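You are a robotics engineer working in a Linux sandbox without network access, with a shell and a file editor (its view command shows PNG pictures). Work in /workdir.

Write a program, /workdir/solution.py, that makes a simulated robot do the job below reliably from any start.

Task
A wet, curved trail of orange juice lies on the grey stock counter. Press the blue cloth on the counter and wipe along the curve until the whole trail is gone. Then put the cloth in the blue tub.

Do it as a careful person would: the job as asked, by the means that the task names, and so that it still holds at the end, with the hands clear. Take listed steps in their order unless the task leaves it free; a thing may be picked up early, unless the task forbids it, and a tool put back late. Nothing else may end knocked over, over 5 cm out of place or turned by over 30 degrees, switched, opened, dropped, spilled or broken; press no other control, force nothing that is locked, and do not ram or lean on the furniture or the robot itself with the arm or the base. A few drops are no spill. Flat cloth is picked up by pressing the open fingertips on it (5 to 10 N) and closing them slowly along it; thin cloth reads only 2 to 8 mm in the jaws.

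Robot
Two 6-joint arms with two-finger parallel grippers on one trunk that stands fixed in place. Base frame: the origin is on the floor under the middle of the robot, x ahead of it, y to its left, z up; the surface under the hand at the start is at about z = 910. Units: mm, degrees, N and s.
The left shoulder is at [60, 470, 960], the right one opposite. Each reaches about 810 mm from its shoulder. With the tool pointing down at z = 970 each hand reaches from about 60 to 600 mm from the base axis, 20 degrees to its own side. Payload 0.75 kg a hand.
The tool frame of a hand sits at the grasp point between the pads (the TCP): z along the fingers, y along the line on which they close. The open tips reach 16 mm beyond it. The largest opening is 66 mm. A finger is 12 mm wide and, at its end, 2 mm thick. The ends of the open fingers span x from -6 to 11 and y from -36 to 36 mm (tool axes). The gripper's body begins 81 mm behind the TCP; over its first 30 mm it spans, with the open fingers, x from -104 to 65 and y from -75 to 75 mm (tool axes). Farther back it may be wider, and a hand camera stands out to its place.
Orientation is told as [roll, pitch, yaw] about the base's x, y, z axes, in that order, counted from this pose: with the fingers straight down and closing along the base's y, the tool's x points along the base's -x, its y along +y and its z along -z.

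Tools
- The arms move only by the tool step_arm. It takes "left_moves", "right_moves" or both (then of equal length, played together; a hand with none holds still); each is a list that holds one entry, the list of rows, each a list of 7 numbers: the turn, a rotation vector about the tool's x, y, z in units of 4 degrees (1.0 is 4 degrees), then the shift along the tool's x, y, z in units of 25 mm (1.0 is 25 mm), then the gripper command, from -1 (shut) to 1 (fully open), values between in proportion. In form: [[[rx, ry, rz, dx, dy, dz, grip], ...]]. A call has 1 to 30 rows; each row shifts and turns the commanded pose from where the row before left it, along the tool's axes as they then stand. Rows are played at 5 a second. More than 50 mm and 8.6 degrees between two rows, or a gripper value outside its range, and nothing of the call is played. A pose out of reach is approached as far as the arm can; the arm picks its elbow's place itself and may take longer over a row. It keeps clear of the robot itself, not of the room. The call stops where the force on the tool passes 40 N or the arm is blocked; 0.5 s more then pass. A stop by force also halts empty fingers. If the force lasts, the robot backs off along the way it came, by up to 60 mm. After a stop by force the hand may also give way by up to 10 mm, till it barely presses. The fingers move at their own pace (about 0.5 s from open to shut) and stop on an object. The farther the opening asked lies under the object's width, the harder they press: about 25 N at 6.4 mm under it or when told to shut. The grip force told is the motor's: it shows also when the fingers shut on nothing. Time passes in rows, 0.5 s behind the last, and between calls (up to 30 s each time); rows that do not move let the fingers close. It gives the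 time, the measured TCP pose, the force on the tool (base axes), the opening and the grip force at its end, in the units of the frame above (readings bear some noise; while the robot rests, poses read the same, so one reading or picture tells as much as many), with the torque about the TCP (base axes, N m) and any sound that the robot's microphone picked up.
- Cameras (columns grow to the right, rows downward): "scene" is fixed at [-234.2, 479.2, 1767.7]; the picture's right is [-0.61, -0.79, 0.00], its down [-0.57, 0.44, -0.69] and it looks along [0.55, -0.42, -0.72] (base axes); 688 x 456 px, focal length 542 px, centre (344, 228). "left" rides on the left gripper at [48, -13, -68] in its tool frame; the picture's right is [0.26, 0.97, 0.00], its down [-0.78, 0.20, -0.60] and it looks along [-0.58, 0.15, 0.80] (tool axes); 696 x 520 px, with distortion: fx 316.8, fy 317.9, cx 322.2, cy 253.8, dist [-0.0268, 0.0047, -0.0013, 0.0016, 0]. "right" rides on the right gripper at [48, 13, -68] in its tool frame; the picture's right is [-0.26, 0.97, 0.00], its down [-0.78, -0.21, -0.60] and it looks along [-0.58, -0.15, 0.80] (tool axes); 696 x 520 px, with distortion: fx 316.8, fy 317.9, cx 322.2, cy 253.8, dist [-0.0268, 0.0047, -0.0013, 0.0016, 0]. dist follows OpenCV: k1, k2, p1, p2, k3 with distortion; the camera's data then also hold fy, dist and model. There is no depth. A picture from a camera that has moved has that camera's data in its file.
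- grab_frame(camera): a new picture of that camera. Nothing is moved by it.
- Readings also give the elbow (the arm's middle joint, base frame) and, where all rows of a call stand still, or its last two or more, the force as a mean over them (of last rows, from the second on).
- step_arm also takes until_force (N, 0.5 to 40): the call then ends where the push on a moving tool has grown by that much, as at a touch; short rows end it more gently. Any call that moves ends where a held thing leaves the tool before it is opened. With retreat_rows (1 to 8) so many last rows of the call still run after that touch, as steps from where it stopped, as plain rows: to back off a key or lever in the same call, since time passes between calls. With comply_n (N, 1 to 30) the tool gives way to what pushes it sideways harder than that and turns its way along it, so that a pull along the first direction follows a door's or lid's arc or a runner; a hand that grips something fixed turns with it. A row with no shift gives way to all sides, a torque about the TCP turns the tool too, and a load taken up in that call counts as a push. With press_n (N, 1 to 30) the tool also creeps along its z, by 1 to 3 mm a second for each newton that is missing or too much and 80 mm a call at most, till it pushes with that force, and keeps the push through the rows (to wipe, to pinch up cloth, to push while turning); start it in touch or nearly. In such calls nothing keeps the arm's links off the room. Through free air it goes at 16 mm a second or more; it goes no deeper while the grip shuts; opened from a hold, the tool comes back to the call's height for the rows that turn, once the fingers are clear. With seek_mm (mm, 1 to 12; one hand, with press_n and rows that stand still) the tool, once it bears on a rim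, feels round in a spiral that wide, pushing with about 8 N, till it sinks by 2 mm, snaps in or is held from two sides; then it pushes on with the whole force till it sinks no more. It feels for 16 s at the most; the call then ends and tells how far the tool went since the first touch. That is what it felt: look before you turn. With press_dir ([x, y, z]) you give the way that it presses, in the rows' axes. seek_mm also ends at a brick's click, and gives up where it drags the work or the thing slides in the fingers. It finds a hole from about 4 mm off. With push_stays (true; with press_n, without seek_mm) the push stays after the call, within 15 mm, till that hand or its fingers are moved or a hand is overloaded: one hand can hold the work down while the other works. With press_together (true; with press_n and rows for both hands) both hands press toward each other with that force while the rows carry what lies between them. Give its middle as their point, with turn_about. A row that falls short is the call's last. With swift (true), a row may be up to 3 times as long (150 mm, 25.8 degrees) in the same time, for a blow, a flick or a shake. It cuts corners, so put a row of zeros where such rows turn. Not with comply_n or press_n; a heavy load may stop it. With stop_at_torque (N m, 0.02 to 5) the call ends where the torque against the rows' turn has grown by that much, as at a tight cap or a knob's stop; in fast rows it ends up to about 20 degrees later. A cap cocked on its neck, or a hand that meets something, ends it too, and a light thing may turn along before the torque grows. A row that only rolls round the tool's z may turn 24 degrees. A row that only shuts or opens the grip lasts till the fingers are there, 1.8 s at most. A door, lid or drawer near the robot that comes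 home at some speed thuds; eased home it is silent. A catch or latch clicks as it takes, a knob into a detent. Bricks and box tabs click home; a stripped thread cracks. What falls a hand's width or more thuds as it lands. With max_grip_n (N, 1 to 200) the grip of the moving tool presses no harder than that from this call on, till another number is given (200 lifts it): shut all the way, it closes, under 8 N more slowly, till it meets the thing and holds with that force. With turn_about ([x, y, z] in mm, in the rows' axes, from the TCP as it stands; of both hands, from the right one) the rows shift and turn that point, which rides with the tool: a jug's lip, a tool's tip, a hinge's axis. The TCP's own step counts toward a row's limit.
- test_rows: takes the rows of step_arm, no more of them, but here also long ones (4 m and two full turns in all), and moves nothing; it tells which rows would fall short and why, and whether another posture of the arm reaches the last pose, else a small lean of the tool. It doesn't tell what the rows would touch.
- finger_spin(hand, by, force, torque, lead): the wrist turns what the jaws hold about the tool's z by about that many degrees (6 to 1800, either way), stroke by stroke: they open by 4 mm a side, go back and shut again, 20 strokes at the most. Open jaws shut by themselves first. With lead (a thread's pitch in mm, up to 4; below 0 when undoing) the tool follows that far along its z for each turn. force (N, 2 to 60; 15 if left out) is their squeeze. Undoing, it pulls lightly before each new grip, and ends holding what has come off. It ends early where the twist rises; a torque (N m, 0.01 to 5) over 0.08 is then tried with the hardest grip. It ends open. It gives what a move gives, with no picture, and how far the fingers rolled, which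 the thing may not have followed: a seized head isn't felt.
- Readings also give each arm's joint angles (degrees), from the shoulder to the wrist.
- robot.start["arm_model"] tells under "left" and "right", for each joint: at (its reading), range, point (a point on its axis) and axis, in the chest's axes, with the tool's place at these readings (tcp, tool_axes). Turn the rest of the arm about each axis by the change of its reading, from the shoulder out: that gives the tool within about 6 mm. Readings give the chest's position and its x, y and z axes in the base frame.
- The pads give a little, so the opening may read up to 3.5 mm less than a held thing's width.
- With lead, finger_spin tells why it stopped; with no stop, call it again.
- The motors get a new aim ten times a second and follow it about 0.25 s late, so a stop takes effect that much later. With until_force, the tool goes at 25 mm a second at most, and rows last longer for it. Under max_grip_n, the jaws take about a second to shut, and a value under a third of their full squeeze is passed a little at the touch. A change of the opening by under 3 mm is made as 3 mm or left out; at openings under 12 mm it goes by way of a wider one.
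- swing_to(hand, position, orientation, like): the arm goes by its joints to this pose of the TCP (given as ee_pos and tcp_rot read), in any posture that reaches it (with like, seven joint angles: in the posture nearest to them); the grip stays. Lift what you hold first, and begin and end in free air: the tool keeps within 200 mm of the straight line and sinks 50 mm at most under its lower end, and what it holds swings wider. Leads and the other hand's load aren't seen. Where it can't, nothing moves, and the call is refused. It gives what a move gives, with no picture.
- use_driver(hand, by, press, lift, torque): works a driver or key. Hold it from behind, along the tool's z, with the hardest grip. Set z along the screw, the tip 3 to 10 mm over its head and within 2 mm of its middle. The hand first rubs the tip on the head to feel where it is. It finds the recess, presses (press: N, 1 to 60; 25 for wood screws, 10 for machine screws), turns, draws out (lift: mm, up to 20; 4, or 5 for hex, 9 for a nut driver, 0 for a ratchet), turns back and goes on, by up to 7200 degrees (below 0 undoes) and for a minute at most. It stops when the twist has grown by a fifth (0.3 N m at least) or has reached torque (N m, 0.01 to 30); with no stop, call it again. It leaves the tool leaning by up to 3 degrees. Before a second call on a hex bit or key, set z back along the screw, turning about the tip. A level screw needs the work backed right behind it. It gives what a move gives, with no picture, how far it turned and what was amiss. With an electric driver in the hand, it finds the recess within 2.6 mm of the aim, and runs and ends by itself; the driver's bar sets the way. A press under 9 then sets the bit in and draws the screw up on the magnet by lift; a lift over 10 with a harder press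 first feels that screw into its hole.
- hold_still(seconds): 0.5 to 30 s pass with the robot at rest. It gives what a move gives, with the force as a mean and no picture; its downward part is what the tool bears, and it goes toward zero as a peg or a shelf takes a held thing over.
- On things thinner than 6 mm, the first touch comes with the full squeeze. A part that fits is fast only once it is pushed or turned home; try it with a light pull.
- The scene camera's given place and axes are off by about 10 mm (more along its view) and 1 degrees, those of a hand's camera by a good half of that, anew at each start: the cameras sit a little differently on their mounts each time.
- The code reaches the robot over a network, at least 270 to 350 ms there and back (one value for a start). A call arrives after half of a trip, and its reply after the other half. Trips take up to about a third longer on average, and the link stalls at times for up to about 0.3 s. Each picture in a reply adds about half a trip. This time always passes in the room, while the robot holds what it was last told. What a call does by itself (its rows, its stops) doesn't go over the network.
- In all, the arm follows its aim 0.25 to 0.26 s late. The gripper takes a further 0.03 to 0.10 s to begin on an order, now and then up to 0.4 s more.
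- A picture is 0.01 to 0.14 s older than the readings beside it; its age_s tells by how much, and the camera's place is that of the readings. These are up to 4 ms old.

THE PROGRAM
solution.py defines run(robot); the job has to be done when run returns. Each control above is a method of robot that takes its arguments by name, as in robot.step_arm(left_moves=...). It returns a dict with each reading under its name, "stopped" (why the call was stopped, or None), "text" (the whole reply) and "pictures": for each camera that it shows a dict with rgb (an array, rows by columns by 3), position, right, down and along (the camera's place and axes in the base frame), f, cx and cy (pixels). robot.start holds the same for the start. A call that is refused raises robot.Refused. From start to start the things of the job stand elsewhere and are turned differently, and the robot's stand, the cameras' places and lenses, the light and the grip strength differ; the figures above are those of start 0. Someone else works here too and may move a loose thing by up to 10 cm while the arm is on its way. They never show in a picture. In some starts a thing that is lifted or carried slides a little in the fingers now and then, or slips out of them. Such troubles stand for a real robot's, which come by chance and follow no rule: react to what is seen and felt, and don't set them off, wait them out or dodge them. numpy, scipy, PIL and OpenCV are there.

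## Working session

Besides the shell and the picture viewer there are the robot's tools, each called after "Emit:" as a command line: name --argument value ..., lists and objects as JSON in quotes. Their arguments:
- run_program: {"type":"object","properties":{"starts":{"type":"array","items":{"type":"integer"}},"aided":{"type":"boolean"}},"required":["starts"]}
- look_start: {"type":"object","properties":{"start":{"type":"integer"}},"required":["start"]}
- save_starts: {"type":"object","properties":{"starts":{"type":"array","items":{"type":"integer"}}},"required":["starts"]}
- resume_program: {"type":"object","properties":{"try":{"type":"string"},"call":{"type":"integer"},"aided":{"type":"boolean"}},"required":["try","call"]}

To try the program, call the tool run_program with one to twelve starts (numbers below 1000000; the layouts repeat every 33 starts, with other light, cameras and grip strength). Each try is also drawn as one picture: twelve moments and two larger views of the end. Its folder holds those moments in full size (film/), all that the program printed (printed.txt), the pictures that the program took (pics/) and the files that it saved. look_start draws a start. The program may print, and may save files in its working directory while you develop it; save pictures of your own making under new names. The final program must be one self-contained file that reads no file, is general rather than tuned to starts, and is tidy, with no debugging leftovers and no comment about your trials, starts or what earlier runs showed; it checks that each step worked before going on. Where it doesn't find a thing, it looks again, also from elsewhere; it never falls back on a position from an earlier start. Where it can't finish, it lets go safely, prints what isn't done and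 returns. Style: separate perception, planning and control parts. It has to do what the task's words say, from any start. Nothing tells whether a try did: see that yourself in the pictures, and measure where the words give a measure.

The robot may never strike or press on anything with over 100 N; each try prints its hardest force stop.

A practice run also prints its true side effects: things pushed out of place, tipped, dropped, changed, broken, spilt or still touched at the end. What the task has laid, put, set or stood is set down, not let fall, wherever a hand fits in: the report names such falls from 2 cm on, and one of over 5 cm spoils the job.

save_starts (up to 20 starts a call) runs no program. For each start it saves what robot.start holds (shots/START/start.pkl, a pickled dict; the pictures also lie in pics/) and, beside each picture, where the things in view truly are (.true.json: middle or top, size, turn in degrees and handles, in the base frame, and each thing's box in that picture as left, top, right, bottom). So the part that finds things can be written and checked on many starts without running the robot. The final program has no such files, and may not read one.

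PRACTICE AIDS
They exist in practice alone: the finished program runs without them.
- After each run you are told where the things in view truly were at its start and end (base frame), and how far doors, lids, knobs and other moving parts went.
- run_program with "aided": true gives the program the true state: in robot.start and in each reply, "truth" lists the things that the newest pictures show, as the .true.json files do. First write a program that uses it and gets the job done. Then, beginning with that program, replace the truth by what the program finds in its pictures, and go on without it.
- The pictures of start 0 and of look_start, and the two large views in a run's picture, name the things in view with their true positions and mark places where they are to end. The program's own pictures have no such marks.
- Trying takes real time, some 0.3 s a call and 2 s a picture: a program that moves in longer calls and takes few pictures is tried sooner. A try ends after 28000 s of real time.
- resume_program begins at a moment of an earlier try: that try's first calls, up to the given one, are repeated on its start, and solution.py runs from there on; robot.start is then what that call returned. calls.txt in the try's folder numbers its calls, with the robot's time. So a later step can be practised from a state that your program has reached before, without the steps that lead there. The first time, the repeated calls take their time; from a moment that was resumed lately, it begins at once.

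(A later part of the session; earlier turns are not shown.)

```bash
cd /workdir; cat dev/p0_head.py dev/p1_view.py
```

```text
"""Wipe a curved trail of juice off the counter with the cloth, then put the cloth in the tub.

Perception turns camera pictures into top-down maps of the counter, planning turns these into
fingertip paths, control plays the paths on the arms, and Job runs and checks the steps.
Units are mm, degrees and N; positions are in the base frame.
"""
from dataclasses import dataclass
from functools import partial

import cv2
import numpy as np
from scipy import ndimage
from scipy.optimize import least_squares, minimize
from scipy.sparse.csgraph import dijkstra
from scipy.spatial.distance import cdist
from scipy.spatial.transform import Rotation

COUNTER_Z = 910.0
TUB_SIZE = np.array([200.0, 170.0])
TUB_HEIGHT = 70.0
RIM_Z = COUNTER_Z + TUB_HEIGHT
MAX_TUB_SHIFT = 130.0
UP = np.array([0.0, 0.0, 1.0])


def unit(v):
    return np.asarray(v, float) / max(np.linalg.norm(v), 1e-9)


def at_height(xy, z):
    return np.array([xy[0], xy[1], z], float)


def rotation(degrees):
    """Matrix of a rotation vector given in degrees."""
    return Rotation.from_rotvec(degrees, degrees=True).as_matrix()


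def plane_rotation(degrees):
    return rotation(UP * degrees)[:2, :2]


def resample(line, step):
    """Evenly spaced points along a polyline, at most step apart."""
    line = np.asarray(line, float)
    run = np.concatenate([[0], np.cumsum(np.linalg.norm(np.diff(line, axis=0), axis=1))])
    marks = np.linspace(0, run[-1], int(run[-1] / step) + 2)
    return np.stack([np.interp(marks, run, column) for column in line.T], -1)


# ======================================================================================
# Perception
# ======================================================================================

CELL = 2.0
MAP_ORIGIN = np.array([120.0, -640.0])
MAP_SHAPE = (330, 720)
MAP_XY = np.stack(np.indices(MAP_SHAPE), -1) * CELL + MAP_ORIGIN


def to_cell(xy):
    return (np.asarray(xy, float) - MAP_ORIGIN) / CELL


def outline_mask(points):
    """Map of the convex hull of these places."""
    hull = cv2.convexHull(np.round(to_cell(points)[:, ::-1] * 16).astype(np.int32))
    return cv2.fillConvexPoly(np.zeros(MAP_SHAPE, np.uint8), hull, 1, shift=4) > 0


def depth_inside(mask):
    return np.minimum(cv2.distanceTransform(mask.astype(np.uint8), cv2.DIST_L2, 5), 1e4) * CELL


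def grow(mask, mm):
    return depth_inside(~mask) <= mm


def shrink(mask, mm):
    return depth_inside(mask) > mm


def area(mask):
    return np.count_nonzero(mask) * CELL ** 2


def union(masks):
    return np.any([np.zeros(MAP_SHAPE, bool), *masks], 0)


def middle(mask):
    return MAP_XY[mask].mean(0)


def blobs(mask, min_area):
    """The connected parts of a mask, largest first."""
    count, labels, stats, _ = cv2.connectedComponentsWithStats(mask.astype(np.uint8))
    sizes = stats[:, cv2.CC_STAT_AREA] * CELL ** 2
    return [labels == i for i in sorted(range(1, count), key=lambda i: -sizes[i]) if sizes[i] >= min_area]


def hit_plane(position, rays, z):
    return (position + rays * ((z - position[2]) / rays[..., 2:]))[..., :2]


class View:
    """One picture with its camera pose, classified by colour on a top-down map of the counter."""

    def __init__(self, camera, picture, correction, pivot=None, limbs=()):
        self.camera, self.picture, self.limbs = camera, picture, limbs
        self.anchored = camera == "scene"
        self.told_position = np.array(picture["position"], float)
        self.told_axes = np.array([picture[k] for k in ("right", "down", "along")], float).T
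        self.pivot = self.told_position if pivot is None else np.array(pivot, float)
        self.correct(correction)

    def pose(self, correction):
        """Camera position and axes after a shift and a turn about the pivot."""
        turn = rotation(correction[3:])
        return self.pivot + correction[:3] + turn @ (self.told_position - self.pivot), turn @ self.told_axes

    def correct(self, correction):
        self.correction = np.array(correction, float)
        self.position, self.axes = self.pose(self.correction)
        self._classify()

    def rays(self, xy):
        """Directions, in the camera's axes, to these places on the counter."""
        xy = np.asarray(xy, float)
        points = np.concatenate([xy, np.full(xy.shape[:-1] + (1,), COUNTER_Z)], -1)
        return (points - self.position) @ self.axes

    def on_map(self, xy, z):
        """Where points at height z appear on the map."""
        eye = self.position
        return eye[:2] + (np.asarray(xy) - eye[:2]) * (eye[2] - COUNTER_Z) / max(eye[2] - z, 10.0)

    def off_map(self, xy, z):
        """Where things seen at these map places are if they lie at height z."""
        eye = self.position
        return eye[:2] + (np.asarray(xy) - eye[:2]) * (eye[2] - z) / (eye[2] - COUNTER_Z)

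    def _pixels(self, rays):
        pic = self.picture
        x, y = np.moveaxis(rays[..., :2] / np.maximum(rays[..., 2:], 1e-3), -1, 0)
        r2 = np.minimum(x * x + y * y, 4.0)
        if pic.get("dist") is not None:
            k1, k2, p1, p2, k3 = pic["dist"]
            gain = 1 + r2 * (k1 + r2 * (k2 + r2 * k3))
            x, y = (x * gain + 2 * p1 * x * y + p2 * (r2 + 2 * x * x),
                    y * gain + 2 * p2 * x * y + p1 * (r2 + 2 * y * y))
        u = np.where(r2 < 4.0, pic["cx"] + pic["f"] * x, -1.0)
        v = np.where(r2 < 4.0, pic["cy"] + (pic.get("fy") or pic["f"]) * y, -1.0)
        return u.astype(np.float32), v.astype(np.float32)

    def _behind_arms(self):
        hidden = np.zeros(MAP_SHAPE, np.uint8)
        for start, end, radius in self.limbs:
            for point in np.linspace(start, end, 10):
                distance = np.linalg.norm(point - self.position)
                drop = max(self.position[2] - point[2], 50.0)
                size = radius * distance * (self.position[2] - COUNTER_Z) / drop ** 2
                row, column = np.round(to_cell(self.on_map(point[:2], point[2]))).astype(int)
                cv2.circle(hidden, (int(column), int(row)), int(size / CELL), 1, -1)
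        return hidden > 0

    def _classify(self):
        rgb = np.asarray(self.picture["rgb"], np.float32)
        cell_in_pixels = CELL * self.picture["f"] / max(self.position[2] - COUNTER_Z, 50.0)
        rgb = cv2.GaussianBlur(rgb, (0, 0), 0.35 * cell_in_pixels)
        u, v = self._pixels(self.rays(MAP_XY))
        self.seen = (u > 1) & (v > 1) & (u < rgb.shape[1] - 2) & (v < rgb.shape[0] - 2)
        self.top = cv2.remap(rgb, u, v, cv2.INTER_LINEAR, borderMode=cv2.BORDER_REPLICATE)

        logs = np.log(cv2.GaussianBlur(self.top, (0, 0), 1.0) + 4)
        colour = np.stack([logs[..., 0] - logs[..., 1], logs[..., 2] - logs[..., 1], logs.mean(-1)], -1)
        grey = self.seen & (np.abs(colour[..., 0] - 0.1) < 0.2) & (np.abs(colour[..., 1] + 0.1) < 0.2)
        grey &= colour[..., 2] > 4.2
        if area(grey) > 2000:
            colour -= np.median(colour[grey], 0)
        else:
            colour -= np.array([0.1, -0.1, 4.8], np.float32)
        red, blue, light = np.moveaxis(colour, -1, 0)

        self.orangeness = red - blue
        lit = self.seen & (light > -0.5)
        self.counter = lit & (np.abs(red) < 0.11) & (np.abs(blue) < 0.13)
        behind_arms = self._behind_arms()
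        self.counter &= ~behind_arms | shrink(light > -0.15, 4.0)
        self.warm = lit & (red > -0.45 * blue) & (red < 0.42) & (blue < 0) & (blue > -0.55)
        self.juice = self.warm & (self.orangeness > 0.36)
        self.warm &= ~behind_arms
        self.vivid = self.seen & (red > 0.3) & (self.orangeness > 0.9)
        bluish = self.seen & (blue - red > np.interp(light, [-1.0, -0.3], [0.48, 0.26])) & (blue > 0.1) & (light > -1.8)
        self.cloth = bluish & (blue + 0.65 * red > 0.215)
        self.tub = bluish & ~self.cloth & (red < -0.08)

        shade = np.log(self.top.mean(-1) + 4)
        self.texture = cv2.GaussianBlur(shade, (0, 0), 0.6) - cv2.GaussianBlur(shade, (0, 0), 2.5)
        self.texture *= shrink(self.counter, 4.0)


def match_texture(a, b, search):
    """Rays of two views that meet the same patch of the counter's speckle."""
    half, reach = 14, int(search / CELL)
    clear = cv2.blur(a.counter.astype(np.float32), (2 * half + 1, 2 * half + 1)) > 0.95
    clear &= grow(shrink(b.counter, 10.0), search / 2)
    border = half + reach
    wide = np.pad(b.texture, border)
    cells = np.argwhere(clear[half:-half:half, half:-half:half]) * half + half
    pairs = []
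    for i, j in cells[::max(1, len(cells) // 80)]:
        patch = a.texture[i - half:i + half + 1, j - half:j + half + 1]
        score = cv2.matchTemplate(wide[i:i + 2 * border + 1, j:j + 2 * border + 1], patch, cv2.TM_CCORR)
        r, c = np.unravel_index(np.argmax(score), score.shape)
        if not (0 < r < 2 * reach and 0 < c < 2 * reach):
            continue
        peak = score[r - 1:r + 2, c - 1:c + 2].copy()
        twin = wide[i + r:i + r + 2 * half + 1, j + c:j + c + 2 * half + 1]
        score[max(r - 3, 0):r + 4, max(c - 3, 0):c + 4] = 0
        if peak[1, 1] > max(1.35 * score.max(), 0.3 * np.linalg.norm(patch) * np.linalg.norm(twin)):
            fine = [(p[2] - p[0]) / (4 * p[1] - 2 * p[0] - 2 * p[2] + 1e-9) for p in (peak[:, 1], peak[1])]
            pairs.append([MAP_XY[i, j], MAP_XY[i, j] + (np.array([r, c]) - reach + fine) * CELL])
    if len(pairs) < 6:
        return None
    here, there = np.array(pairs, np.float32).transpose(1, 0, 2)
    _, agree = cv2.estimateAffine2D(here.copy(), there.copy(), ransacReprojThreshold=5.0)
    agree = agree.ravel() > 0
    return (a.rays(here[agree]), b.rays(there[agree])) if agree.sum() >= 6 else None


def align(views, fixed=()):
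    """Correct the views' camera poses so that the counter looks the same in all and in the fixed ones."""
    every = list(views) + list(fixed)
    spread = np.array([[12, 12, 12, 1, 1, 1] if v.camera == "scene" else [4, 4, 4, 3, 3, 3] for v in views])

    def residuals(x, links):
        x = x.reshape(-1, 6)
        poses = [v.pose(c) for v, c in zip(views, x)] + [(v.position, v.axes) for v in fixed]
        gaps = np.concatenate([hit_plane(poses[i][0], ra @ poses[i][1].T, COUNTER_Z)
                               - hit_plane(poses[j][0], rb @ poses[j][1].T, COUNTER_Z)
                               for i, j, ra, rb in links]).ravel()
        return np.concatenate([gaps / (4 + gaps ** 2) ** 0.25, (x / spread).ravel()])

    for search in (70.0, 30.0):
        matches = [(i, j, match_texture(every[i], every[j], search))
                   for i in range(len(views)) for j in range(i + 1, len(every))]
        links = [(i, j, *rays) for i, j, rays in matches if rays is not None]
        if not links:
            return
        start = np.concatenate([v.correction for v in views])
        fit = least_squares(residuals, start, args=(links,), x_scale=spread.ravel(), max_nfev=25)
        for i, (view, correction) in enumerate(zip(views, fit.x.reshape(-1, 6))):
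            view.correct(correction)
            view.anchored |= any(i in link[:2] for link in links)


@dataclass
class Tub:
    centre: np.ndarray
    yaw: float

    def corners(self, margin=0.0):
        signs = np.array([[1, 1], [1, -1], [-1, -1], [-1, 1]])
        return self.centre + signs * (TUB_SIZE / 2 + margin) @ plane_rotation(self.yaw).T

    def clearance(self, xy):
        """Distance of places from the tub's wall; negative inside."""
        over = np.abs((np.asarray(xy) - self.centre) @ plane_rotation(self.yaw)) - TUB_SIZE / 2
        return np.linalg.norm(np.maximum(over, 0), axis=-1) + np.minimum(over.max(-1), 0)

    def silhouette(self, view):
        return np.vstack([self.corners(-2.0), view.on_map(self.corners(-2.0), RIM_Z)])

    def shift_from(self, other):
        return cdist(self.corners(), other.corners()).min(1).max()


def sum_within(running, points):
    """Sum of a map over the convex hull of these places, from the running sums along its rows."""
    rows = np.arange(MAP_SHAPE[0])
    hull = cv2.convexHull(to_cell(points).astype(np.float32))[:, 0]
    a, b = hull[:, None], np.roll(hull, 1, 0)[:, None]
    t = (rows - a[..., 0]) / (b[..., 0] - a[..., 0] + 1e-6)
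    cut = np.where((t >= 0) & (t <= 1), a[..., 1] + t * (b[..., 1] - a[..., 1]), np.nan)
    hit = ~np.isnan(cut).all(0)
    first, last = (ndimage.map_coordinates(running, [rows[hit], side(cut[:, hit], 0) - 0.5], order=1, mode="nearest")
                   for side in (np.nanmin, np.nanmax))
    return (last - first).sum() * CELL ** 2


def find_tub(views, earlier=None):
    """Fit the tub's box so that its outline covers tub-blue but no bare counter; None if it isn't seen.

    With an earlier fit the tub is sought near it, and that fit is kept while it explains the views as well.
    """
    evidence, guesses = [], []
    for view in views:
        if view.position[2] < RIM_Z + 60 or (earlier is not None and not view.anchored):
            continue
        parts = blobs(shrink(view.tub & ~grow(shrink(view.cloth, 2.0), 4.0), 4.0), 1200)
        places = [view.off_map(middle(part), COUNTER_Z + TUB_HEIGHT / 2) for part in parts]
        guesses += [(area(part), place) for part, place in zip(parts, places)
                    if earlier is None or np.linalg.norm(place - earlier.centre) < 2 * MAX_TUB_SHIFT]
        blue = view.tub & grow(union(parts), 8.0)
        evidence.append((view, np.cumsum(blue.astype(np.float32) - view.counter, 1)))
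    if not guesses and earlier is None:
        return None

    def cost(x):
        shift = 0.0 if earlier is None else np.linalg.norm(x[:2] - earlier.centre)
        covered = sum(sum_within(running, Tub(x[:2], x[2]).silhouette(view)) for view, running in evidence)
        return 4 * shift + 1000 * max(shift - MAX_TUB_SHIFT, 0.0) - covered

    starts = [] if earlier is None else [np.array([*earlier.centre, earlier.yaw])]
    if guesses:
        starts += [np.array([*max(guesses, key=lambda guess: guess[0])[1], yaw]) for yaw in range(0, 180, 30)]
    fits = [minimize(cost, x, method="Nelder-Mead",
                     options={"initial_simplex": np.vstack([x, x + np.diag([25, 25, 15])]), "xatol": 0.7, "fatol": 20})
            for x in starts]
    best = min(fits, key=lambda fit: fit.fun)
    if earlier is None:
        return Tub(best.x[:2], best.x[2] % 180) if best.fun < -6000 else None
    return Tub(best.x[:2], best.x[2] % 180) if cost(starts[0]) - best.fun > 500 * len(evidence) else earlier


def bare_counter(views):
    return union([shrink(view.counter, 3.0) for view in views])


@dataclass
class Cloth:
    mask: np.ndarray

    @property
    def centre(self):
        return middle(self.mask)

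    @property
    def lies_flat(self):
        return area(self.mask) > 60000

    @property
    def outline(self):
        hull = cv2.convexHull(MAP_XY[self.mask].astype(np.float32))[:, 0]
        return resample(np.vstack([hull, hull[:1]]), 10.0)

    def lies_on(self, tub):
        return area(self.mask & (tub.clearance(MAP_XY) < -20)) > 3000

    def has_moved(self, views):
        return area(shrink(self.mask, 12.0) & bare_counter(views)) > 0.03 * area(self.mask)

    def revised(self, views):
        """The cloth as these views show it, with the parts that they hide taken as unchanged."""
        seen = find_cloth(views)
        if seen is None:
            return self
        return Cloth(seen.mask | grow(shrink(self.mask & ~bare_counter(views), 8.0), 8.0))


def find_cloth(views):
    """The largest cloth-blue patch, with the pieces that something in front has cut off from it."""
    bare = bare_counter(views)
    blue = union(view.cloth for view in views) & ~bare
    parts = blobs(grow(shrink(blue, 3.0), 3.0), 600)
    if not parts or area(parts[0]) < 5000:
        return None
    mask = parts[0]
    for part in parts[1:]:
        bridge = outline_mask(MAP_XY[mask | part]) & ~outline_mask(MAP_XY[mask]) & ~part
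        if area(bridge & bare) <= 0.25 * area(bridge) and cdist(MAP_XY[part][::20], MAP_XY[mask][::50]).min() < 150:
            mask = mask | part
    mask = ndimage.binary_fill_holes(outline_mask(MAP_XY[mask]) & ~bare)
    return Cloth(mask) if area(mask) > 11000 else None


def find_trail(views, witnesses=1):
    """Map of the juice: the largest thin orange patch amid bare counter, with the drops next to it.

    It must not be part of a vividly orange thing, and must show at the same place from so many standpoints.
    """
    bare = bare_counter(views)
    standpoints = {}
    for view in views:
        standpoint = "scene" if view.camera == "scene" else tuple(view.told_position // 30)
        standpoints.setdefault(standpoint, []).append(view.juice & ~grow(shrink(view.vivid, 3.0), 40.0))
    votes = np.sum([union(masks) for masks in standpoints.values()], 0)
    parts = [part for part in blobs(grow(shrink((votes > 0) & ~bare, 2.0), 2.0), 60)
             if bare[grow(part, 16.0) & ~grow(part, 8.0)].mean() > 0.45
             and depth_inside(part).max() < 35 and np.median(votes[part]) >= witnesses]
    if not parts or area(parts[0]) < 1200:
        return None
    near = grow(parts[0], 40.0)
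    return union(part for part in parts if (part & near).any())


def find_residue(views, trail, tub):
    """Map of the juice that is still seen on and around the trail's place; None if there is none."""
    tinted, clean = [], []
    for view in views:
        weight = view.counter.astype(np.float32)
        background = (cv2.GaussianBlur(view.orangeness * weight, (0, 0), 15)
                      / (cv2.GaussianBlur(weight, (0, 0), 15) + 1e-4))
        tinted.append(view.warm & (view.orangeness - background > 0.11) & (view.orangeness > 0.08))
        clean.append(shrink(view.counter & (view.orangeness - background < 0.05), 8.0))
    around = grow(trail, 35.0) & (tub.clearance(MAP_XY) > -4)
    spots = blobs(union(tinted) & ~union(clean) & around, 40)
    return union(spots) if spots else None


def centre_line(mask):
    """Points along the middle of a thin patch, from one end to the other."""
    points = MAP_XY[mask]
    points = points[::max(1, len(points) // 400)]
    gaps = cdist(points, points)
    graph = np.where(gaps < 10, gaps, 3 * gaps)
    along = dijkstra(graph, indices=np.argmax(dijkstra(graph, indices=0)))
    slices = (along // 12).astype(int)
    line = np.array([points[slices == i].mean(0) for i in np.unique(slices)])
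    line[1:-1] = (line[:-2] + 2 * line[1:-1] + line[2:]) / 4
    return line


def cloth_is_in(tub, view):
    """Whether a view from above shows the cloth in the tub, with none of it hanging out."""
    within = outline_mask(tub.silhouette(view)) & (tub.clearance(view.off_map(MAP_XY, RIM_Z)) < 6)
    cloth = union(part for part in blobs(shrink(view.cloth, 2.0), 300) if (part & grow(within, 15.0)).any())
    return area(cloth & within) > 5000 and area(cloth & ~within) < 500


class Eyes:
    """Takes pictures and ties them all to one frame by the counter's texture."""

    def __init__(self, robot, arms):
        self.robot, self.arms = robot, arms
        self.references = []
        self.corrections = {camera: np.zeros(6) for camera in ("scene", *arms)}

    def look(self, *cameras):
        views = []
        for camera in cameras:
            picture = self.robot.grab_frame(camera=camera)["pictures"][camera]
            if camera == "scene":
                limbs = [limb for arm in self.arms.values() for limb in arm.limbs()]
                views.append(View(camera, picture, self.corrections[camera], limbs=limbs))
            else:
                views.append(View(camera, picture, self.corrections[camera], pivot=self.arms[camera].tcp))
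                align(views[-1:], self.references)
        return views

    def calibrate(self, views):
        """Align these views with each other and keep them as references for later ones."""
        scenes = [view for view in views if view.camera == "scene"]
        self.references = scenes[:1] + [view for view in views if view.camera != "scene"]
        align(self.references)
        self.corrections.update({view.camera: view.correction for view in self.references})
        for view in scenes[1:]:
            view.correct(self.corrections["scene"])
```

```bash
cd /workdir; cat dev/p2_plan.py dev/p3_ctl.py
```

```text
# ======================================================================================
# Planning
# ======================================================================================

FINGERTIP = 16.0
TOOL_DOWN = np.diag([-1.0, 1.0, -1.0])
TOUCH_Z = COUNTER_Z + 4.0
RELEASE_Z = COUNTER_Z + 32.0
FULL_OPENING = 66.0
RELEASE_OPENING = 30.0
PINCH_MARGIN = 45.0
DETOURS = np.mgrid[-100:101:4, -100:101:4].reshape(2, -1).T.astype(float)


@dataclass
class Pose:
    """Where the fingertips are, with the tool's axes as columns."""
    tip: np.ndarray
    axes: np.ndarray

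    @property
    def tcp(self):
        return self.tip - FINGERTIP * self.axes[:, 2]

    @property
    def yaw(self):
        _, _, z, w = Rotation.from_matrix(self.axes @ TOOL_DOWN).as_quat()
        return np.degrees(2 * np.arctan2(z, w))

    def raised(self, mm):
        return Pose(self.tip + mm * UP, self.axes)


def hand_points(opening):
    """Points on the fingers, the camera and the gripper's body, from the fingertips, in tool axes."""
    fingers = [[x * (9 + 0.17 * back), y * (opening / 2 + 4 + min(0.55 * back, 38)), -back]
               for back in range(0, 91, 10) for x in (-1, 0, 1) for y in (-1, 0, 1)]
    camera = [[x, y, -73] for x in (36, 60) for y in (-25, 0, 25)]
    body = [[x, y, -97] for x in (-104, -50, 0, 65) for y in (-75, -25, 25, 75)]
    return np.array(fingers + camera + body, float)


def first(options):
    return next((option for option in options if option is not None), None)


class Planner:
    """Chooses poses and paths that one arm reaches without touching the tub."""

    def __init__(self, model, chest, camera_place, camera_axes):
        shoulder, elbow, wrist = (np.array(model["point"][i], float) for i in (1, 3, 5))
        self.shoulder = shoulder + chest
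        self.upper, self.fore = np.linalg.norm(elbow - shoulder), np.linalg.norm(wrist - elbow)
        self.hand = np.linalg.norm(model["tcp"] - wrist) + FINGERTIP
        self.max_bend = model["range"][5][1] - 6.0
        self.camera_place = camera_place
        self.free_sight = unit(camera_axes[:, 2] - 0.35 * camera_axes[:, 1])

    def bearing(self, xy):
        out = xy[:2] - self.shoulder[:2]
        return np.degrees(np.arctan2(out[1], out[0]))

    def axes(self, xy, tilts, yaw):
        """For each tilt, the tool's axes with the fingers down and their tips leaning away from the shoulder."""
        hinge = rotation(self.bearing(xy) * UP) @ [0.0, -1.0, 0.0]
        return rotation(np.outer(tilts, hinge)) @ rotation(yaw * UP) @ TOOL_DOWN

    def efforts(self, tips, axes, tilts):
        """These grow with the tilt and as the arm nears full stretch; they are infinite out of reach."""
        wrist = tips - self.hand * axes[:, :, 2] - self.shoulder
        span = np.linalg.norm(wrist, axis=1)
        stretch = span / (self.upper + self.fore)
        fold = np.arccos(np.clip((self.fore ** 2 + span ** 2 - self.upper ** 2) / (2 * self.fore * span), -1, 1))
        bend = np.degrees(np.arcsin(wrist[:, 2] / span) - fold) + 90 - tilts
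        possible = (stretch > 0.3) & (stretch < 0.96) & (bend < self.max_bend)
        return np.where(possible, np.abs(tilts) / 30 + 40 * np.maximum(stretch - 0.9, 0.0), np.inf)

    @staticmethod
    def clears(pose, tub, opening):
        """Whether all of the hand that is below the rim is well outside or well inside the tub."""
        if tub is None:
            return True
        points = pose.tip + hand_points(opening) @ pose.axes.T
        gaps = tub.clearance(points[points[:, 2] < RIM_Z + 10, :2])
        return (gaps > 12).all() or (gaps < -12).all()

    def pose(self, tip, tub=None, opening=0.0, yaw=None):
        """The easiest pose with the fingertips there, or None."""
        tilts = np.arange(-10, np.interp(tip[2] - COUNTER_Z, [20, 150], [33, 66]), 2)
        axes = self.axes(tip, tilts, self.bearing(tip) if yaw is None else yaw)
        efforts = self.efforts(tip, axes, tilts)
        easy = [Pose(tip, axes[i]) for i in np.argsort(efforts) if efforts[i] < efforts.min() + 0.25]
        return first(pose for pose in easy if self.clears(pose, tub, opening))

    def reaches(self, xy):
        return self.pose(at_height(xy, TOUCH_Z)) is not None

    def pose_near(self, tip, tub=None, opening=0.0, yaw=None):
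        """As pose, but drawn in toward the shoulder as far as it has to be."""
        inward = at_height(unit(self.shoulder[:2] - tip[:2]), 0.0)
        return first(self.pose(tip + inward * mm, tub, opening, yaw) for mm in range(0, 400, 10))

    def column(self, xy, start_z, end_z, tub=None, opening=0.0, yaw=None):
        """Poses straight up or down at a place, bent in toward the shoulder where they are out of reach."""
        heights = np.linspace(start_z, end_z, int(abs(end_z - start_z) / 35) + 2)
        return [self.pose(at_height(xy, z), tub, opening, yaw) or self.pose_near(at_height(xy, z), yaw=yaw)
                for z in heights]

    def viewpoint(self, xy, height):
        """A pose whose camera sees this place past the fingers from that high above the counter, or None."""
        tilts = np.arange(0, 50, 3)
        axes = self.axes(xy, tilts, 0.0)
        sights = axes @ self.free_sight
        cameras = at_height(xy, COUNTER_Z) + sights * height / np.minimum(sights[:, 2:], -0.1)
        tips = cameras + axes @ (FINGERTIP * UP - self.camera_place)
        efforts = self.efforts(tips, axes, tilts)
        best = np.argmin(efforts)
        return Pose(tips[best], axes[best]) if efforts[best] < np.inf else None

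    def pinch(self, cloth, near, tub, margin=PINCH_MARGIN):
        """The pose on the cloth that is closest to this place, if it can be this far in from the hem; or None."""
        depth = depth_inside(cloth.mask)[::4, ::4]
        on_cloth = depth >= min(PINCH_MARGIN, 0.7 * depth.max())
        places = MAP_XY[::4, ::4][on_cloth]
        costs = np.linalg.norm(places - near, axis=1) + 3 * np.maximum(margin - depth[on_cloth], 0)
        return first(self.pose(at_height(xy, TOUCH_Z), tub, FULL_OPENING, self.bearing(xy) + turn)
                     for xy in places[np.argsort(costs)] if self.reaches(xy)
                     for turn in (0, 30, -30, 60, -60, 90, -90))

    def stroke(self, pinch, cloth, curve, tub):
        """Poses that drag the pinched cloth to the curve and along it.

        They turn aside where the hand or the cloth's hem would run into the tub, or the reach ends.
        """
        place, detour, poses = pinch.tip[:2], np.zeros(2), []
        outline, turn = cloth.outline - place, pinch.yaw - self.bearing(place)
        slack = hem_slack(curve, tub)
        for xy in wiping_line(place, curve)[1:]:
            costs = (DETOURS ** 2).sum(1) + 0.5 * ((DETOURS - detour) ** 2).sum(1)
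            places = (xy + DETOURS[i] for i in np.argsort(costs))
            pose = first(self.pose(at_height(p, TOUCH_Z), tub, yaw=self.bearing(p) + turn)
                         for p in places if tub.clearance(p + outline).min() > -slack)
            if pose is None:
                break
            if np.linalg.norm(pose.tip[:2] - place) > 6:
                outline = swing_in(outline, pose.tip[:2] - place)
                place, detour = pose.tip[:2], pose.tip[:2] - xy
                poses.append(pose)
        return poses

    def release(self, tub):
        """The pose low in the middle of the tub at which to let go, or None."""
        inward = unit(self.shoulder[:2] - tub.centre)
        return first(self.pose(at_height(tub.centre + mm * inward, RELEASE_Z + higher), tub, RELEASE_OPENING)
                     for higher in (0, 12, 24) for mm in (0, 10, 20, 30))


def swing_in(outline, step):
    """The outline of a sheet, from the point it is dragged by, after that point has made this step."""
    centre = outline.mean(0)
    friction_radius = 0.65 * np.linalg.norm(outline - centre, axis=1).mean()
    turn = (centre[1] * step[0] - centre[0] * step[1]) / (friction_radius ** 2 + centre @ centre)
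    return outline @ plane_rotation(np.degrees(turn)).T


def wiping_line(start, curve, overrun=30.0):
    """From the pinch to the curve, along it, and a little past its end."""
    line = np.vstack([start, curve])
    heading = unit(line[-1] - line[max(len(line) - 5, 0)])
    return resample(np.vstack([line, line[-1] + overrun * heading]), 10.0)


def with_scrub(stroke, length=60.0, times=2):
    """The stroke, then to and fro over its last part, which the least of the cloth passes over."""
    last = [pose for pose in stroke if np.linalg.norm(pose.tip - stroke[-1].tip) < length]
    return stroke + times * (last[::-1] + last)


def leading_margin(curve, tub):
    """How much cloth should run ahead of the fingers: more where the tub keeps them off the curve."""
    return np.clip(80.0 - tub.clearance(curve).min(), PINCH_MARGIN, 60.0)


def hem_slack(curve, tub):
    """How far the planned outline may overlap the tub: the real hem lags, and has to reach juice at the tub's foot."""
    return np.clip(42.0 - tub.clearance(curve).min(), 16.0, 35.0)


def carrying_height(cloth, xy):
    """The fingertips' height at which the cloth, pinched at this place, hangs clear of the tub's rim."""
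    hang = np.linalg.norm(cloth.outline - xy, axis=1).max() if cloth.lies_flat else np.inf
    return RIM_Z + min(hang + 30.0, 320.0)


# ======================================================================================
# Control
# ======================================================================================

ROW_MM, ROW_DEGREES, MAX_ROWS = 25.0, 4.0, 30
PRESS_N = 7.0
PRESS_SINK = 12.0
CLOTH_WIDTHS = (1.2, 45.0)


class Setback(Exception):
    """A step didn't work; it may be tried again."""


class Arm:
    """Plays poses on one arm and keeps track of what it was last told."""

    def __init__(self, robot, side):
        self.robot, self.side, self.reading = robot, side, robot.start
        self.aim, self.grip = self.pose, 1.0
        picture, axes = robot.start["pictures"][side], self.pose.axes
        camera_axes = np.array([picture[k] for k in ("right", "down", "along")], float).T
        self.planner = Planner(robot.start["arm_model"][side], np.array(robot.start["chest position"], float),
                               axes.T @ (picture["position"] - self.tcp), axes.T @ camera_axes)

    @property
    def tcp(self):
        return np.array(self.reading[self.side + "_ee_pos"], float)

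    @property
    def pose(self):
        axes = Rotation.from_euler("xyz", self.reading[self.side + "_tcp_rot"], degrees=True).as_matrix() @ TOOL_DOWN
        return Pose(self.tcp + FINGERTIP * axes[:, 2], axes)

    @property
    def holds(self):
        return self.grip == -1.0 and CLOTH_WIDTHS[0] < self.reading[self.side + "_gripper_width"] < CLOTH_WIDTHS[1]

    def limbs(self):
        """The arm as thick lines: start, end, radius."""
        pose, elbow = self.pose, np.array(self.reading[self.side + "_elbow"], float)
        x, y, z = pose.axes.T
        wrist, palm = pose.tip - self.planner.hand * z, pose.tip - 115 * z
        return [(self.planner.shoulder, elbow, 50), (elbow, wrist, 50), (wrist, palm, 45),
                (palm - 60 * y, palm + 60 * y, 35), (palm, palm - 85 * x, 35)]

    def _rows(self, poses, speed):
        rows = []
        for goal in poses:
            start = self.aim
            turn = Rotation.from_matrix(start.axes.T @ goal.axes).as_rotvec(degrees=True)
            count = int(max(np.linalg.norm(goal.tip - start.tip) / (0.2 * speed), np.linalg.norm(turn) / 5) + 0.99)
            for i in range(1, count + 1):
                pose = Pose(start.tip + (goal.tip - start.tip) * i / count, start.axes @ rotation(turn * i / count))
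                shift = self.aim.axes.T @ (pose.tcp - self.aim.tcp)
                rows.append([*(turn / count / ROW_DEGREES), *(shift / ROW_MM), self.grip])
                self.aim = pose
        return rows

    def _still(self, count):
        return [[0.0] * 6 + [self.grip]] * count

    def _play(self, rows, press=False):
        held = self.holds
        for begin in range(0, len(rows), MAX_ROWS):
            options = {"press_n": PRESS_N, "press_dir": (-self.pose.axes[2]).tolist()} if press else {}
            moves = [[[float(v) for v in row] for row in rows[begin:begin + MAX_ROWS]]]
            try:
                self.reading = self.robot.step_arm(**{self.side + "_moves": moves}, **options)
                trouble = self.reading["stopped"]
            except self.robot.Refused as refusal:
                trouble = str(refusal)
            if not trouble and held and self.grip == -1.0 and not self.holds:
                trouble = "the cloth slipped out"
            if trouble:
                self.aim = self.pose
                raise Setback(f"{self.side} arm: {trouble}")
        if press:
            self.aim = Pose(at_height(self.aim.tip, self.pose.tip[2] - PRESS_SINK), self.aim.axes)

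    def move(self, *poses, speed=150.0, tolerance=20.0):
        """Through free air along these poses; what the arm then lacks of the last one is made up for."""
        if any(pose is None for pose in poses):
            raise Setback(f"{self.side} arm: a pose is out of reach")
        self._play(self._rows(poses, speed) + self._still(1))
        for _ in range(2):
            if np.linalg.norm(self.pose.tip - poses[-1].tip) <= tolerance:
                break
            self.aim = Pose(self.aim.tip + 0.8 * (self.pose.tip - self.aim.tip), self.aim.axes)
            self._play(self._rows(poses[-1:], speed / 2) + self._still(1))

    def wait(self, seconds):
        self._play(self._still(int(5 * seconds)))

    def press_down(self):
        """Sink until the fingertips bear on what lies on the counter."""
        for _ in range(4):
            height = self.pose.tip[2]
            self._play(self._still(8), press=True)
            if height - self.pose.tip[2] < 3 or self.pose.tip[2] < TOUCH_Z + 5:
                break
        if not -15 < self.pose.tip[2] - TOUCH_Z < 35:
            raise Setback(f"{self.side} arm: the fingertips didn't come to rest on the counter")

    def slide(self, poses, speed=55.0):
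        """Along these poses while pressing down."""
        level = [Pose(at_height(pose.tip, self.aim.tip[2]), pose.axes) for pose in poses]
        self._play(self._rows(level, speed) + self._still(1), press=True)

    def pinch(self):
        """Close slowly along the cloth while pressing on it."""
        rows = [[0.0] * 6 + [grip] for grip in np.linspace(self.grip, -1.0, 11)[1:]]
        self.grip = -1.0
        self._play(rows + self._still(2), press=True)
        if not self.holds:
            raise Setback(f"{self.side} arm: the pinch caught no cloth")

    def open(self, width=FULL_OPENING):
        self.grip = 2 * width / FULL_OPENING - 1
        self._play(self._still(2))
```

```bash
cd /workdir; cat dev/p4_job.py; cat dev/build.sh; cat dev/dbg.py; cat dev/end.py
```

```text
# ======================================================================================
# The job
# ======================================================================================

VIEW_HEIGHT = 320.0
HOVER_Z = RIM_Z + 40.0
MAX_STEPS = 20
MAX_WIPES = 5


class Job:
    """Runs the steps in order and checks each one by camera or by the grip."""

    def __init__(self, robot):
        self.arms = {side: Arm(robot, side) for side in ("left", "right")}
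        self.eyes = Eyes(robot, self.arms)
        self.trail = self.tub = self.cloth = None
        self.unwiped = None
        self.wipes = 0
        self.stowed = self.inspected = False

    def run(self):
        for _ in range(MAX_STEPS):
            step = self.next_step()
            if step is None:
                break
            try:
                step()
            except Setback as setback:
                print(f"Setback: {setback}")
                self.back_off()
        self.report()

    def next_step(self):
        if self.trail is None or self.tub is None:
            return self.survey
        if self.unwiped is not None and self.wipes < MAX_WIPES:
            return self.wipe
        if not self.stowed:
            return self.put_away
        return None if self.inspected else self.inspect

    def report(self):
        wiped = self.trail is not None and self.unwiped is None
        if not wiped:
            print("Not done: the trail of juice isn't wiped away.")
        if not self.stowed:
            print("Not done: the cloth isn't in the tub.")
        if wiped and self.stowed:
            print("Done: the trail is gone and the cloth is in the tub." if self.inspected
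                  else "Not done: the last look at the counter and the tub.")

    # ---- moving about

    def nearest_arm(self, xy):
        return min(self.arms.values(), key=lambda arm: np.linalg.norm(arm.planner.shoulder[:2] - xy))

    def other(self, arm):
        return next(other for other in self.arms.values() if other is not arm)

    @property
    def tub_arm(self):
        return self.nearest_arm(self.tub.centre)

    def travel(self, arm, goal, **options):
        """With the other arm parked, to a pose by a way that stays above the things on the counter."""
        self.park(self.other(arm))
        arm.move(goal, **options)

    def park(self, arm):
        rest = arm.planner.shoulder + np.array([240.0, 0.0, 190.0])
        if np.linalg.norm(arm.pose.tip - rest) > 60:
            arm.move(arm.planner.pose(rest), speed=200.0, tolerance=40.0)

    def let_go(self, arm):
        """Open the fingers where they are and lift them clear."""
        arm.open(RELEASE_OPENING)
        tip = arm.pose.tip
        if tip[2] < HOVER_Z:
            arm.move(*arm.planner.column(tip, tip[2] + 20, HOVER_Z + 30, self.tub, RELEASE_OPENING, arm.aim.yaw),
                     speed=100.0, tolerance=30.0)
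        arm.open()

    def lay_down(self, arm):
        """Carry the cloth to the end of the trail that is farthest from the tub, and set it down there."""
        places = MAP_XY[self.trail]
        place = arm.planner.pose_near(at_height(places[np.argmax(self.tub.clearance(places))], RELEASE_Z)).tip
        tip = arm.pose.tip
        height = max(tip[2], RIM_Z + 240)
        arm.move(*arm.planner.column(tip, tip[2], height, yaw=arm.aim.yaw), speed=110.0, tolerance=40.0)
        arm.move(arm.planner.pose_near(at_height(place, height)), speed=110.0, tolerance=40.0)
        arm.move(*arm.planner.column(place, height, RELEASE_Z), speed=70.0, tolerance=40.0)
        self.let_go(arm)

    def back_off(self):
        """Set down whatever is held and leave both hands open and clear of the counter."""
        for arm in self.arms.values():
            for _ in range(3):
                try:
                    if arm.holds and arm.pose.tip[2] > RELEASE_Z + 15:
                        self.lay_down(arm)
                    elif arm.grip < 1.0 or arm.pose.tip[2] < RIM_Z + 15:
                        self.let_go(arm)
                    break
                except Setback as setback:
                    print(f"Setback: {setback}")

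    # ---- looking

    def look_at(self, xy, arm=None):
        """Scene and hand views of a place, or of the nearest place that the hand gets into sight."""
        arm = arm or self.nearest_arm(xy)
        inward = unit(arm.planner.shoulder[:2] - xy)
        pose = first(arm.planner.viewpoint(xy + mm * inward, VIEW_HEIGHT) for mm in range(0, 600, 20))
        self.travel(arm, pose, speed=200.0, tolerance=40.0)
        return self.eyes.look("scene", arm.side)

    def look_round(self, tub, trail):
        """Scene and hand views of the tub, then of the trail's place."""
        arm = self.nearest_arm(tub.centre)
        return self.look_at(tub.centre, arm) + self.look_at(middle(trail), arm)

    def search(self, find, views):
        """Apply find to the views; as long as it finds nothing, add views from along the counter."""
        found = find(views)
        left, right = (self.arms[side].planner.shoulder[:2] for side in ("left", "right"))
        for share in (0.4, 0.15, 0.65, 0.9, -0.1):
            if found is not None:
                break
            views = views + self.look_at(left + share * (right - left) + [350.0, 0.0])
            found = find(views)
        return found

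    def update_tub(self, views):
        """Refit the tub; tells whether it has moved."""
        earlier, self.tub = self.tub, find_tub(views, self.tub)
        return self.tub.shift_from(earlier) > 15

    def locate(self):
        """See where the tub and the cloth are now."""
        views = self.look_round(self.tub, self.trail)
        if self.update_tub(views[2:]) | self.update_tub(views):
            views = self.look_round(self.tub, self.trail)
            self.update_tub(views)
        self.cloth = self.search(find_cloth, views)
        if self.cloth is None:
            raise Setback("the cloth wasn't found")

    def check_trail(self, views):
        """Note what is left to wipe."""
        residue = find_residue(views, self.trail, self.tub)
        self.unwiped = None if residue is None else centre_line(residue)

    # ---- handling the cloth

    def take(self, arm, pose):
        """Pinch the cloth at this pose, unless a last look shows a change; gives the cloth as it then lies."""
        cloth, self.cloth = self.cloth, None
        self.travel(arm, arm.planner.pose_near(at_height(pose.tip, HOVER_Z), yaw=pose.yaw))
        views = self.eyes.look("scene", arm.side)
        if self.update_tub(views) or cloth.has_moved(views):
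            raise Setback("the cloth or the tub has been moved")
        arm.move(pose.raised(18.0 if cloth.lies_flat else 35.0), speed=100.0, tolerance=15.0)
        arm.press_down()
        arm.pinch()
        self.stowed = self.inspected = False
        views = self.eyes.look("scene")
        self.update_tub(views)
        return cloth.revised(views)

    def drag(self, curve):
        """Pinch the cloth at the hem that leads and press it along the curve; gives the part that was out of reach."""
        plans = []
        for arm in (self.tub_arm, self.other(self.tub_arm)):
            pinch = arm.planner.pinch(self.cloth, curve[0], self.tub, leading_margin(curve, self.tub))
            if pinch is not None:
                plans.append((arm, pinch, np.array([not arm.planner.reaches(xy) for xy in curve])))
        if not plans:
            raise Setback("the cloth is out of reach")
        arm, pinch, beyond = min(plans, key=lambda plan: plan[2].sum())
        cloth = self.take(arm, pinch)
        stroke = arm.planner.stroke(pinch, cloth, curve, self.tub)
        if not stroke:
            raise Setback("the tub is in the way")
        arm.slide(with_scrub(stroke))
        self.let_go(arm)
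        return curve[beyond]

    def lift(self):
        """Pinch the cloth near its middle and raise it until it hangs free; gives the height."""
        arm = self.tub_arm
        pinch = arm.planner.pinch(self.cloth, self.cloth.centre, self.tub)
        if pinch is None:
            raise Setback("the cloth can't be got at")
        height = carrying_height(self.take(arm, pinch), pinch.tip[:2])
        arm.move(*arm.planner.column(pinch.tip, arm.pose.tip[2] + 20, height, self.tub, yaw=pinch.yaw),
                 speed=110.0, tolerance=25.0)
        return height

    def hover_over_tub(self, arm, height):
        """Carry the cloth over the tub and see that it is still there; gives the last views."""
        for _ in range(3):
            arm.move(arm.planner.pose_near(at_height(self.tub.centre, height)), speed=110.0)
            views = self.eyes.look("scene", arm.side)
            if not self.update_tub(views):
                return views
        raise Setback("the tub's place isn't clear")

    # ---- the steps

    def survey(self):
        """Find the tub, the trail and the cloth, and calibrate the cameras on the way."""
        glance = self.eyes.look("scene", "left", "right")
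        self.eyes.calibrate(glance)
        tub, trail = self.search(find_tub, glance), self.search(find_trail, glance)
        if tub is not None and trail is not None:
            views = self.look_round(tub, trail)
            self.eyes.calibrate(glance + views)
            self.tub = self.search(find_tub, views)
            self.trail = self.search(partial(find_trail, witnesses=2), views)
            self.cloth = find_cloth(views)
        if self.tub is None or self.trail is None:
            raise Setback("the tub or the trail wasn't found")
        self.unwiped = centre_line(self.trail)

    def wipe(self):
        """Wipe along what is left of the trail, from the end that is nearer to the cloth."""
        if self.cloth is None:
            self.locate()
        if self.cloth.lies_on(self.tub):
            self.lift()
            self.lay_down(self.tub_arm)
            return
        to_ends = np.linalg.norm(self.unwiped[[0, -1]] - self.cloth.centre, axis=1)
        rest = self.drag(self.unwiped if to_ends[0] < to_ends[1] else self.unwiped[::-1])
        self.unwiped = rest if len(rest) > 2 else None
        self.wipes += 1

    def put_away(self):
        """Lift the cloth, see that the trail is gone, and lower the cloth into the tub."""
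        self.locate()
        arm = self.tub_arm
        toward_tub = unit(self.tub.centre - self.cloth.centre)
        if not arm.planner.reaches(self.cloth.centre + 60 * toward_tub):
            self.drag(self.cloth.centre + np.outer([100, 150, 200], toward_tub))
            return
        height = self.lift()
        self.check_trail(self.hover_over_tub(arm, height)[:1])
        if self.unwiped is not None and self.wipes < MAX_WIPES:
            raise Setback("some juice is left")
        release = arm.planner.release(self.tub)
        if release is None:
            raise Setback("the tub is out of reach")
        arm.move(*arm.planner.column(release.tip, height, release.tip[2], self.tub, RELEASE_OPENING),
                 speed=60.0, tolerance=40.0)
        self.let_go(arm)
        self.stowed = True

    def inspect(self):
        """See that the cloth lies in the tub and that no juice is left."""
        views = self.look_round(self.tub, self.trail)
        self.update_tub(views)
        self.stowed = cloth_is_in(self.tub, views[1])
        self.check_trail(views)
        self.inspected = True


def run(robot):
    Job(robot).run()
cd /workdir/dev; cat p0_head.py p1_view.py p2_plan.py p3_ctl.py p4_job.py > core.py
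if [ "$1" = final ]; then cp core.py ../solution.py; else cat core.py dbg.py $1 > ../solution.py; fi


# ---------------- development logging
np.set_printoptions(precision=0, suppress=True, linewidth=250)
import pickle as _pk, builtins as _bi
def print(*a):
    with open('log.txt', 'a') as f: _bi.print(*a, file=f)
    if not str(a[0]).startswith((' ', '#')): _bi.print(*a)
_op = Arm._play
def _play(self, rows, press=False):
    try: _op(self, rows, press)
    finally:
        r, k = self.reading, self.side
        tilt = np.degrees(np.arccos(min(1, -self.pose.axes[2, 2])))
        print(f"  t={r['t']:.0f} {k[0]} n={len(rows)} {'P' if press else ' '} tip={self.pose.tip} aim={self.aim.tip} tilt={tilt:.0f} F={np.array(r[k+'_contact_force'])} w={r[k+'_gripper_width']}")
Arm._play = _play
_ol = Eyes.look
_n = [0]
def _look(self, *c):
    vs = _ol(self, *c)
    for v in vs:
        _n[0] += 1
        _pk.dump(dict(camera=v.camera, picture=dict(v.picture), pivot=v.pivot, limbs=v.limbs, correction=v.correction, anchored=v.anchored), open(f'view{_n[0]:02d}.pkl', 'wb'))
    print('  look', _n[0], *[f"{np.round(v.correction, 0)}{'' if v.anchored else ' LOOSE'}" for v in vs if v.camera != 'scene'])
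    return vs
Eyes.look = _look
def _wrap(name):
    f = getattr(Job, name)
    def g(self, *a, **k):
        old = self.tub
        try: return f(self, *a, **k)
        finally:
            if name != 'update_tub' or self.tub is not old:
                print(f'# {name}: tub', self.tub and f'{self.tub.centre} {self.tub.yaw:.0f}', 'cloth', self.cloth and f'{self.cloth.centre} {area(self.cloth.mask):.0f}', 'trail', None if self.trail is None else area(self.trail), 'unwiped', None if self.unwiped is None else (len(self.unwiped), self.unwiped[0]), 'stowed', self.stowed)
    setattr(Job, name, g)
for _m in ('survey', 'update_tub', 'locate', 'inspect'): _wrap(_m)
import cv2,numpy as np,sys,glob
cols=[]
for d in sys.argv[1:]:
    L=sorted(glob.glob(d+'/pics/*left.png')); S=sorted(glob.glob(d+'/pics/*scene.png'))
    f=lambda p,w=480,h=360:cv2.resize(cv2.imread(p),(w,h),interpolation=cv2.INTER_AREA)
    a=np.log(cv2.GaussianBlur(cv2.imread(L[-1]).astype('f4'),(0,0),1.5)+4); o=a[...,2]-a[...,0]; o-=np.median(o[:250][a[:250,:,1]>4.5])
    j=cv2.resize(cv2.applyColorMap(np.clip(128+o*500,0,255).astype('u1'),cv2.COLORMAP_JET),(480,360))
    first=f(L[3]); cv2.putText(first,d.split('/')[-1],(5,20),0,.7,(0,255,255),2)
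    cols.append(np.vstack([first,f(L[-1]),j,f(L[-2])]))
cv2.imwrite('/workdir/pics/m0.png',np.hstack(cols))
```

```bash
cd /workdir; python3 dev/end.py runs/011_start38 runs/011_start47 runs/011_start39 runs/011_start50; cp pics/m0.png pics/r11a.png; python3 dev/end.py runs/011_start49 runs/011_start41 runs/011_start43 runs/011_start40; cp pics/m0.png pics/r11b.png; python3 dev/end.py runs/011_start34 runs/011_start35 runs/011_start37 runs/011_start42; cp pics/m0.png pics/r11c.png; ls runs/011_start38
```

```text
calls.txt
film
film.png
log.txt
pics
printed.txt
solution.py
view01.pkl
view02.pkl
view03.pkl
view04.pkl
view05.pkl
view06.pkl
view07.pkl
view08.pkl
view09.pkl
view10.pkl
view11.pkl
view12.pkl
view13.pkl
view14.pkl
view15.pkl
view16.pkl
view17.pkl
view18.pkl
view19.pkl
view20.pkl
view21.pkl
view22.pkl
view23.pkl
```

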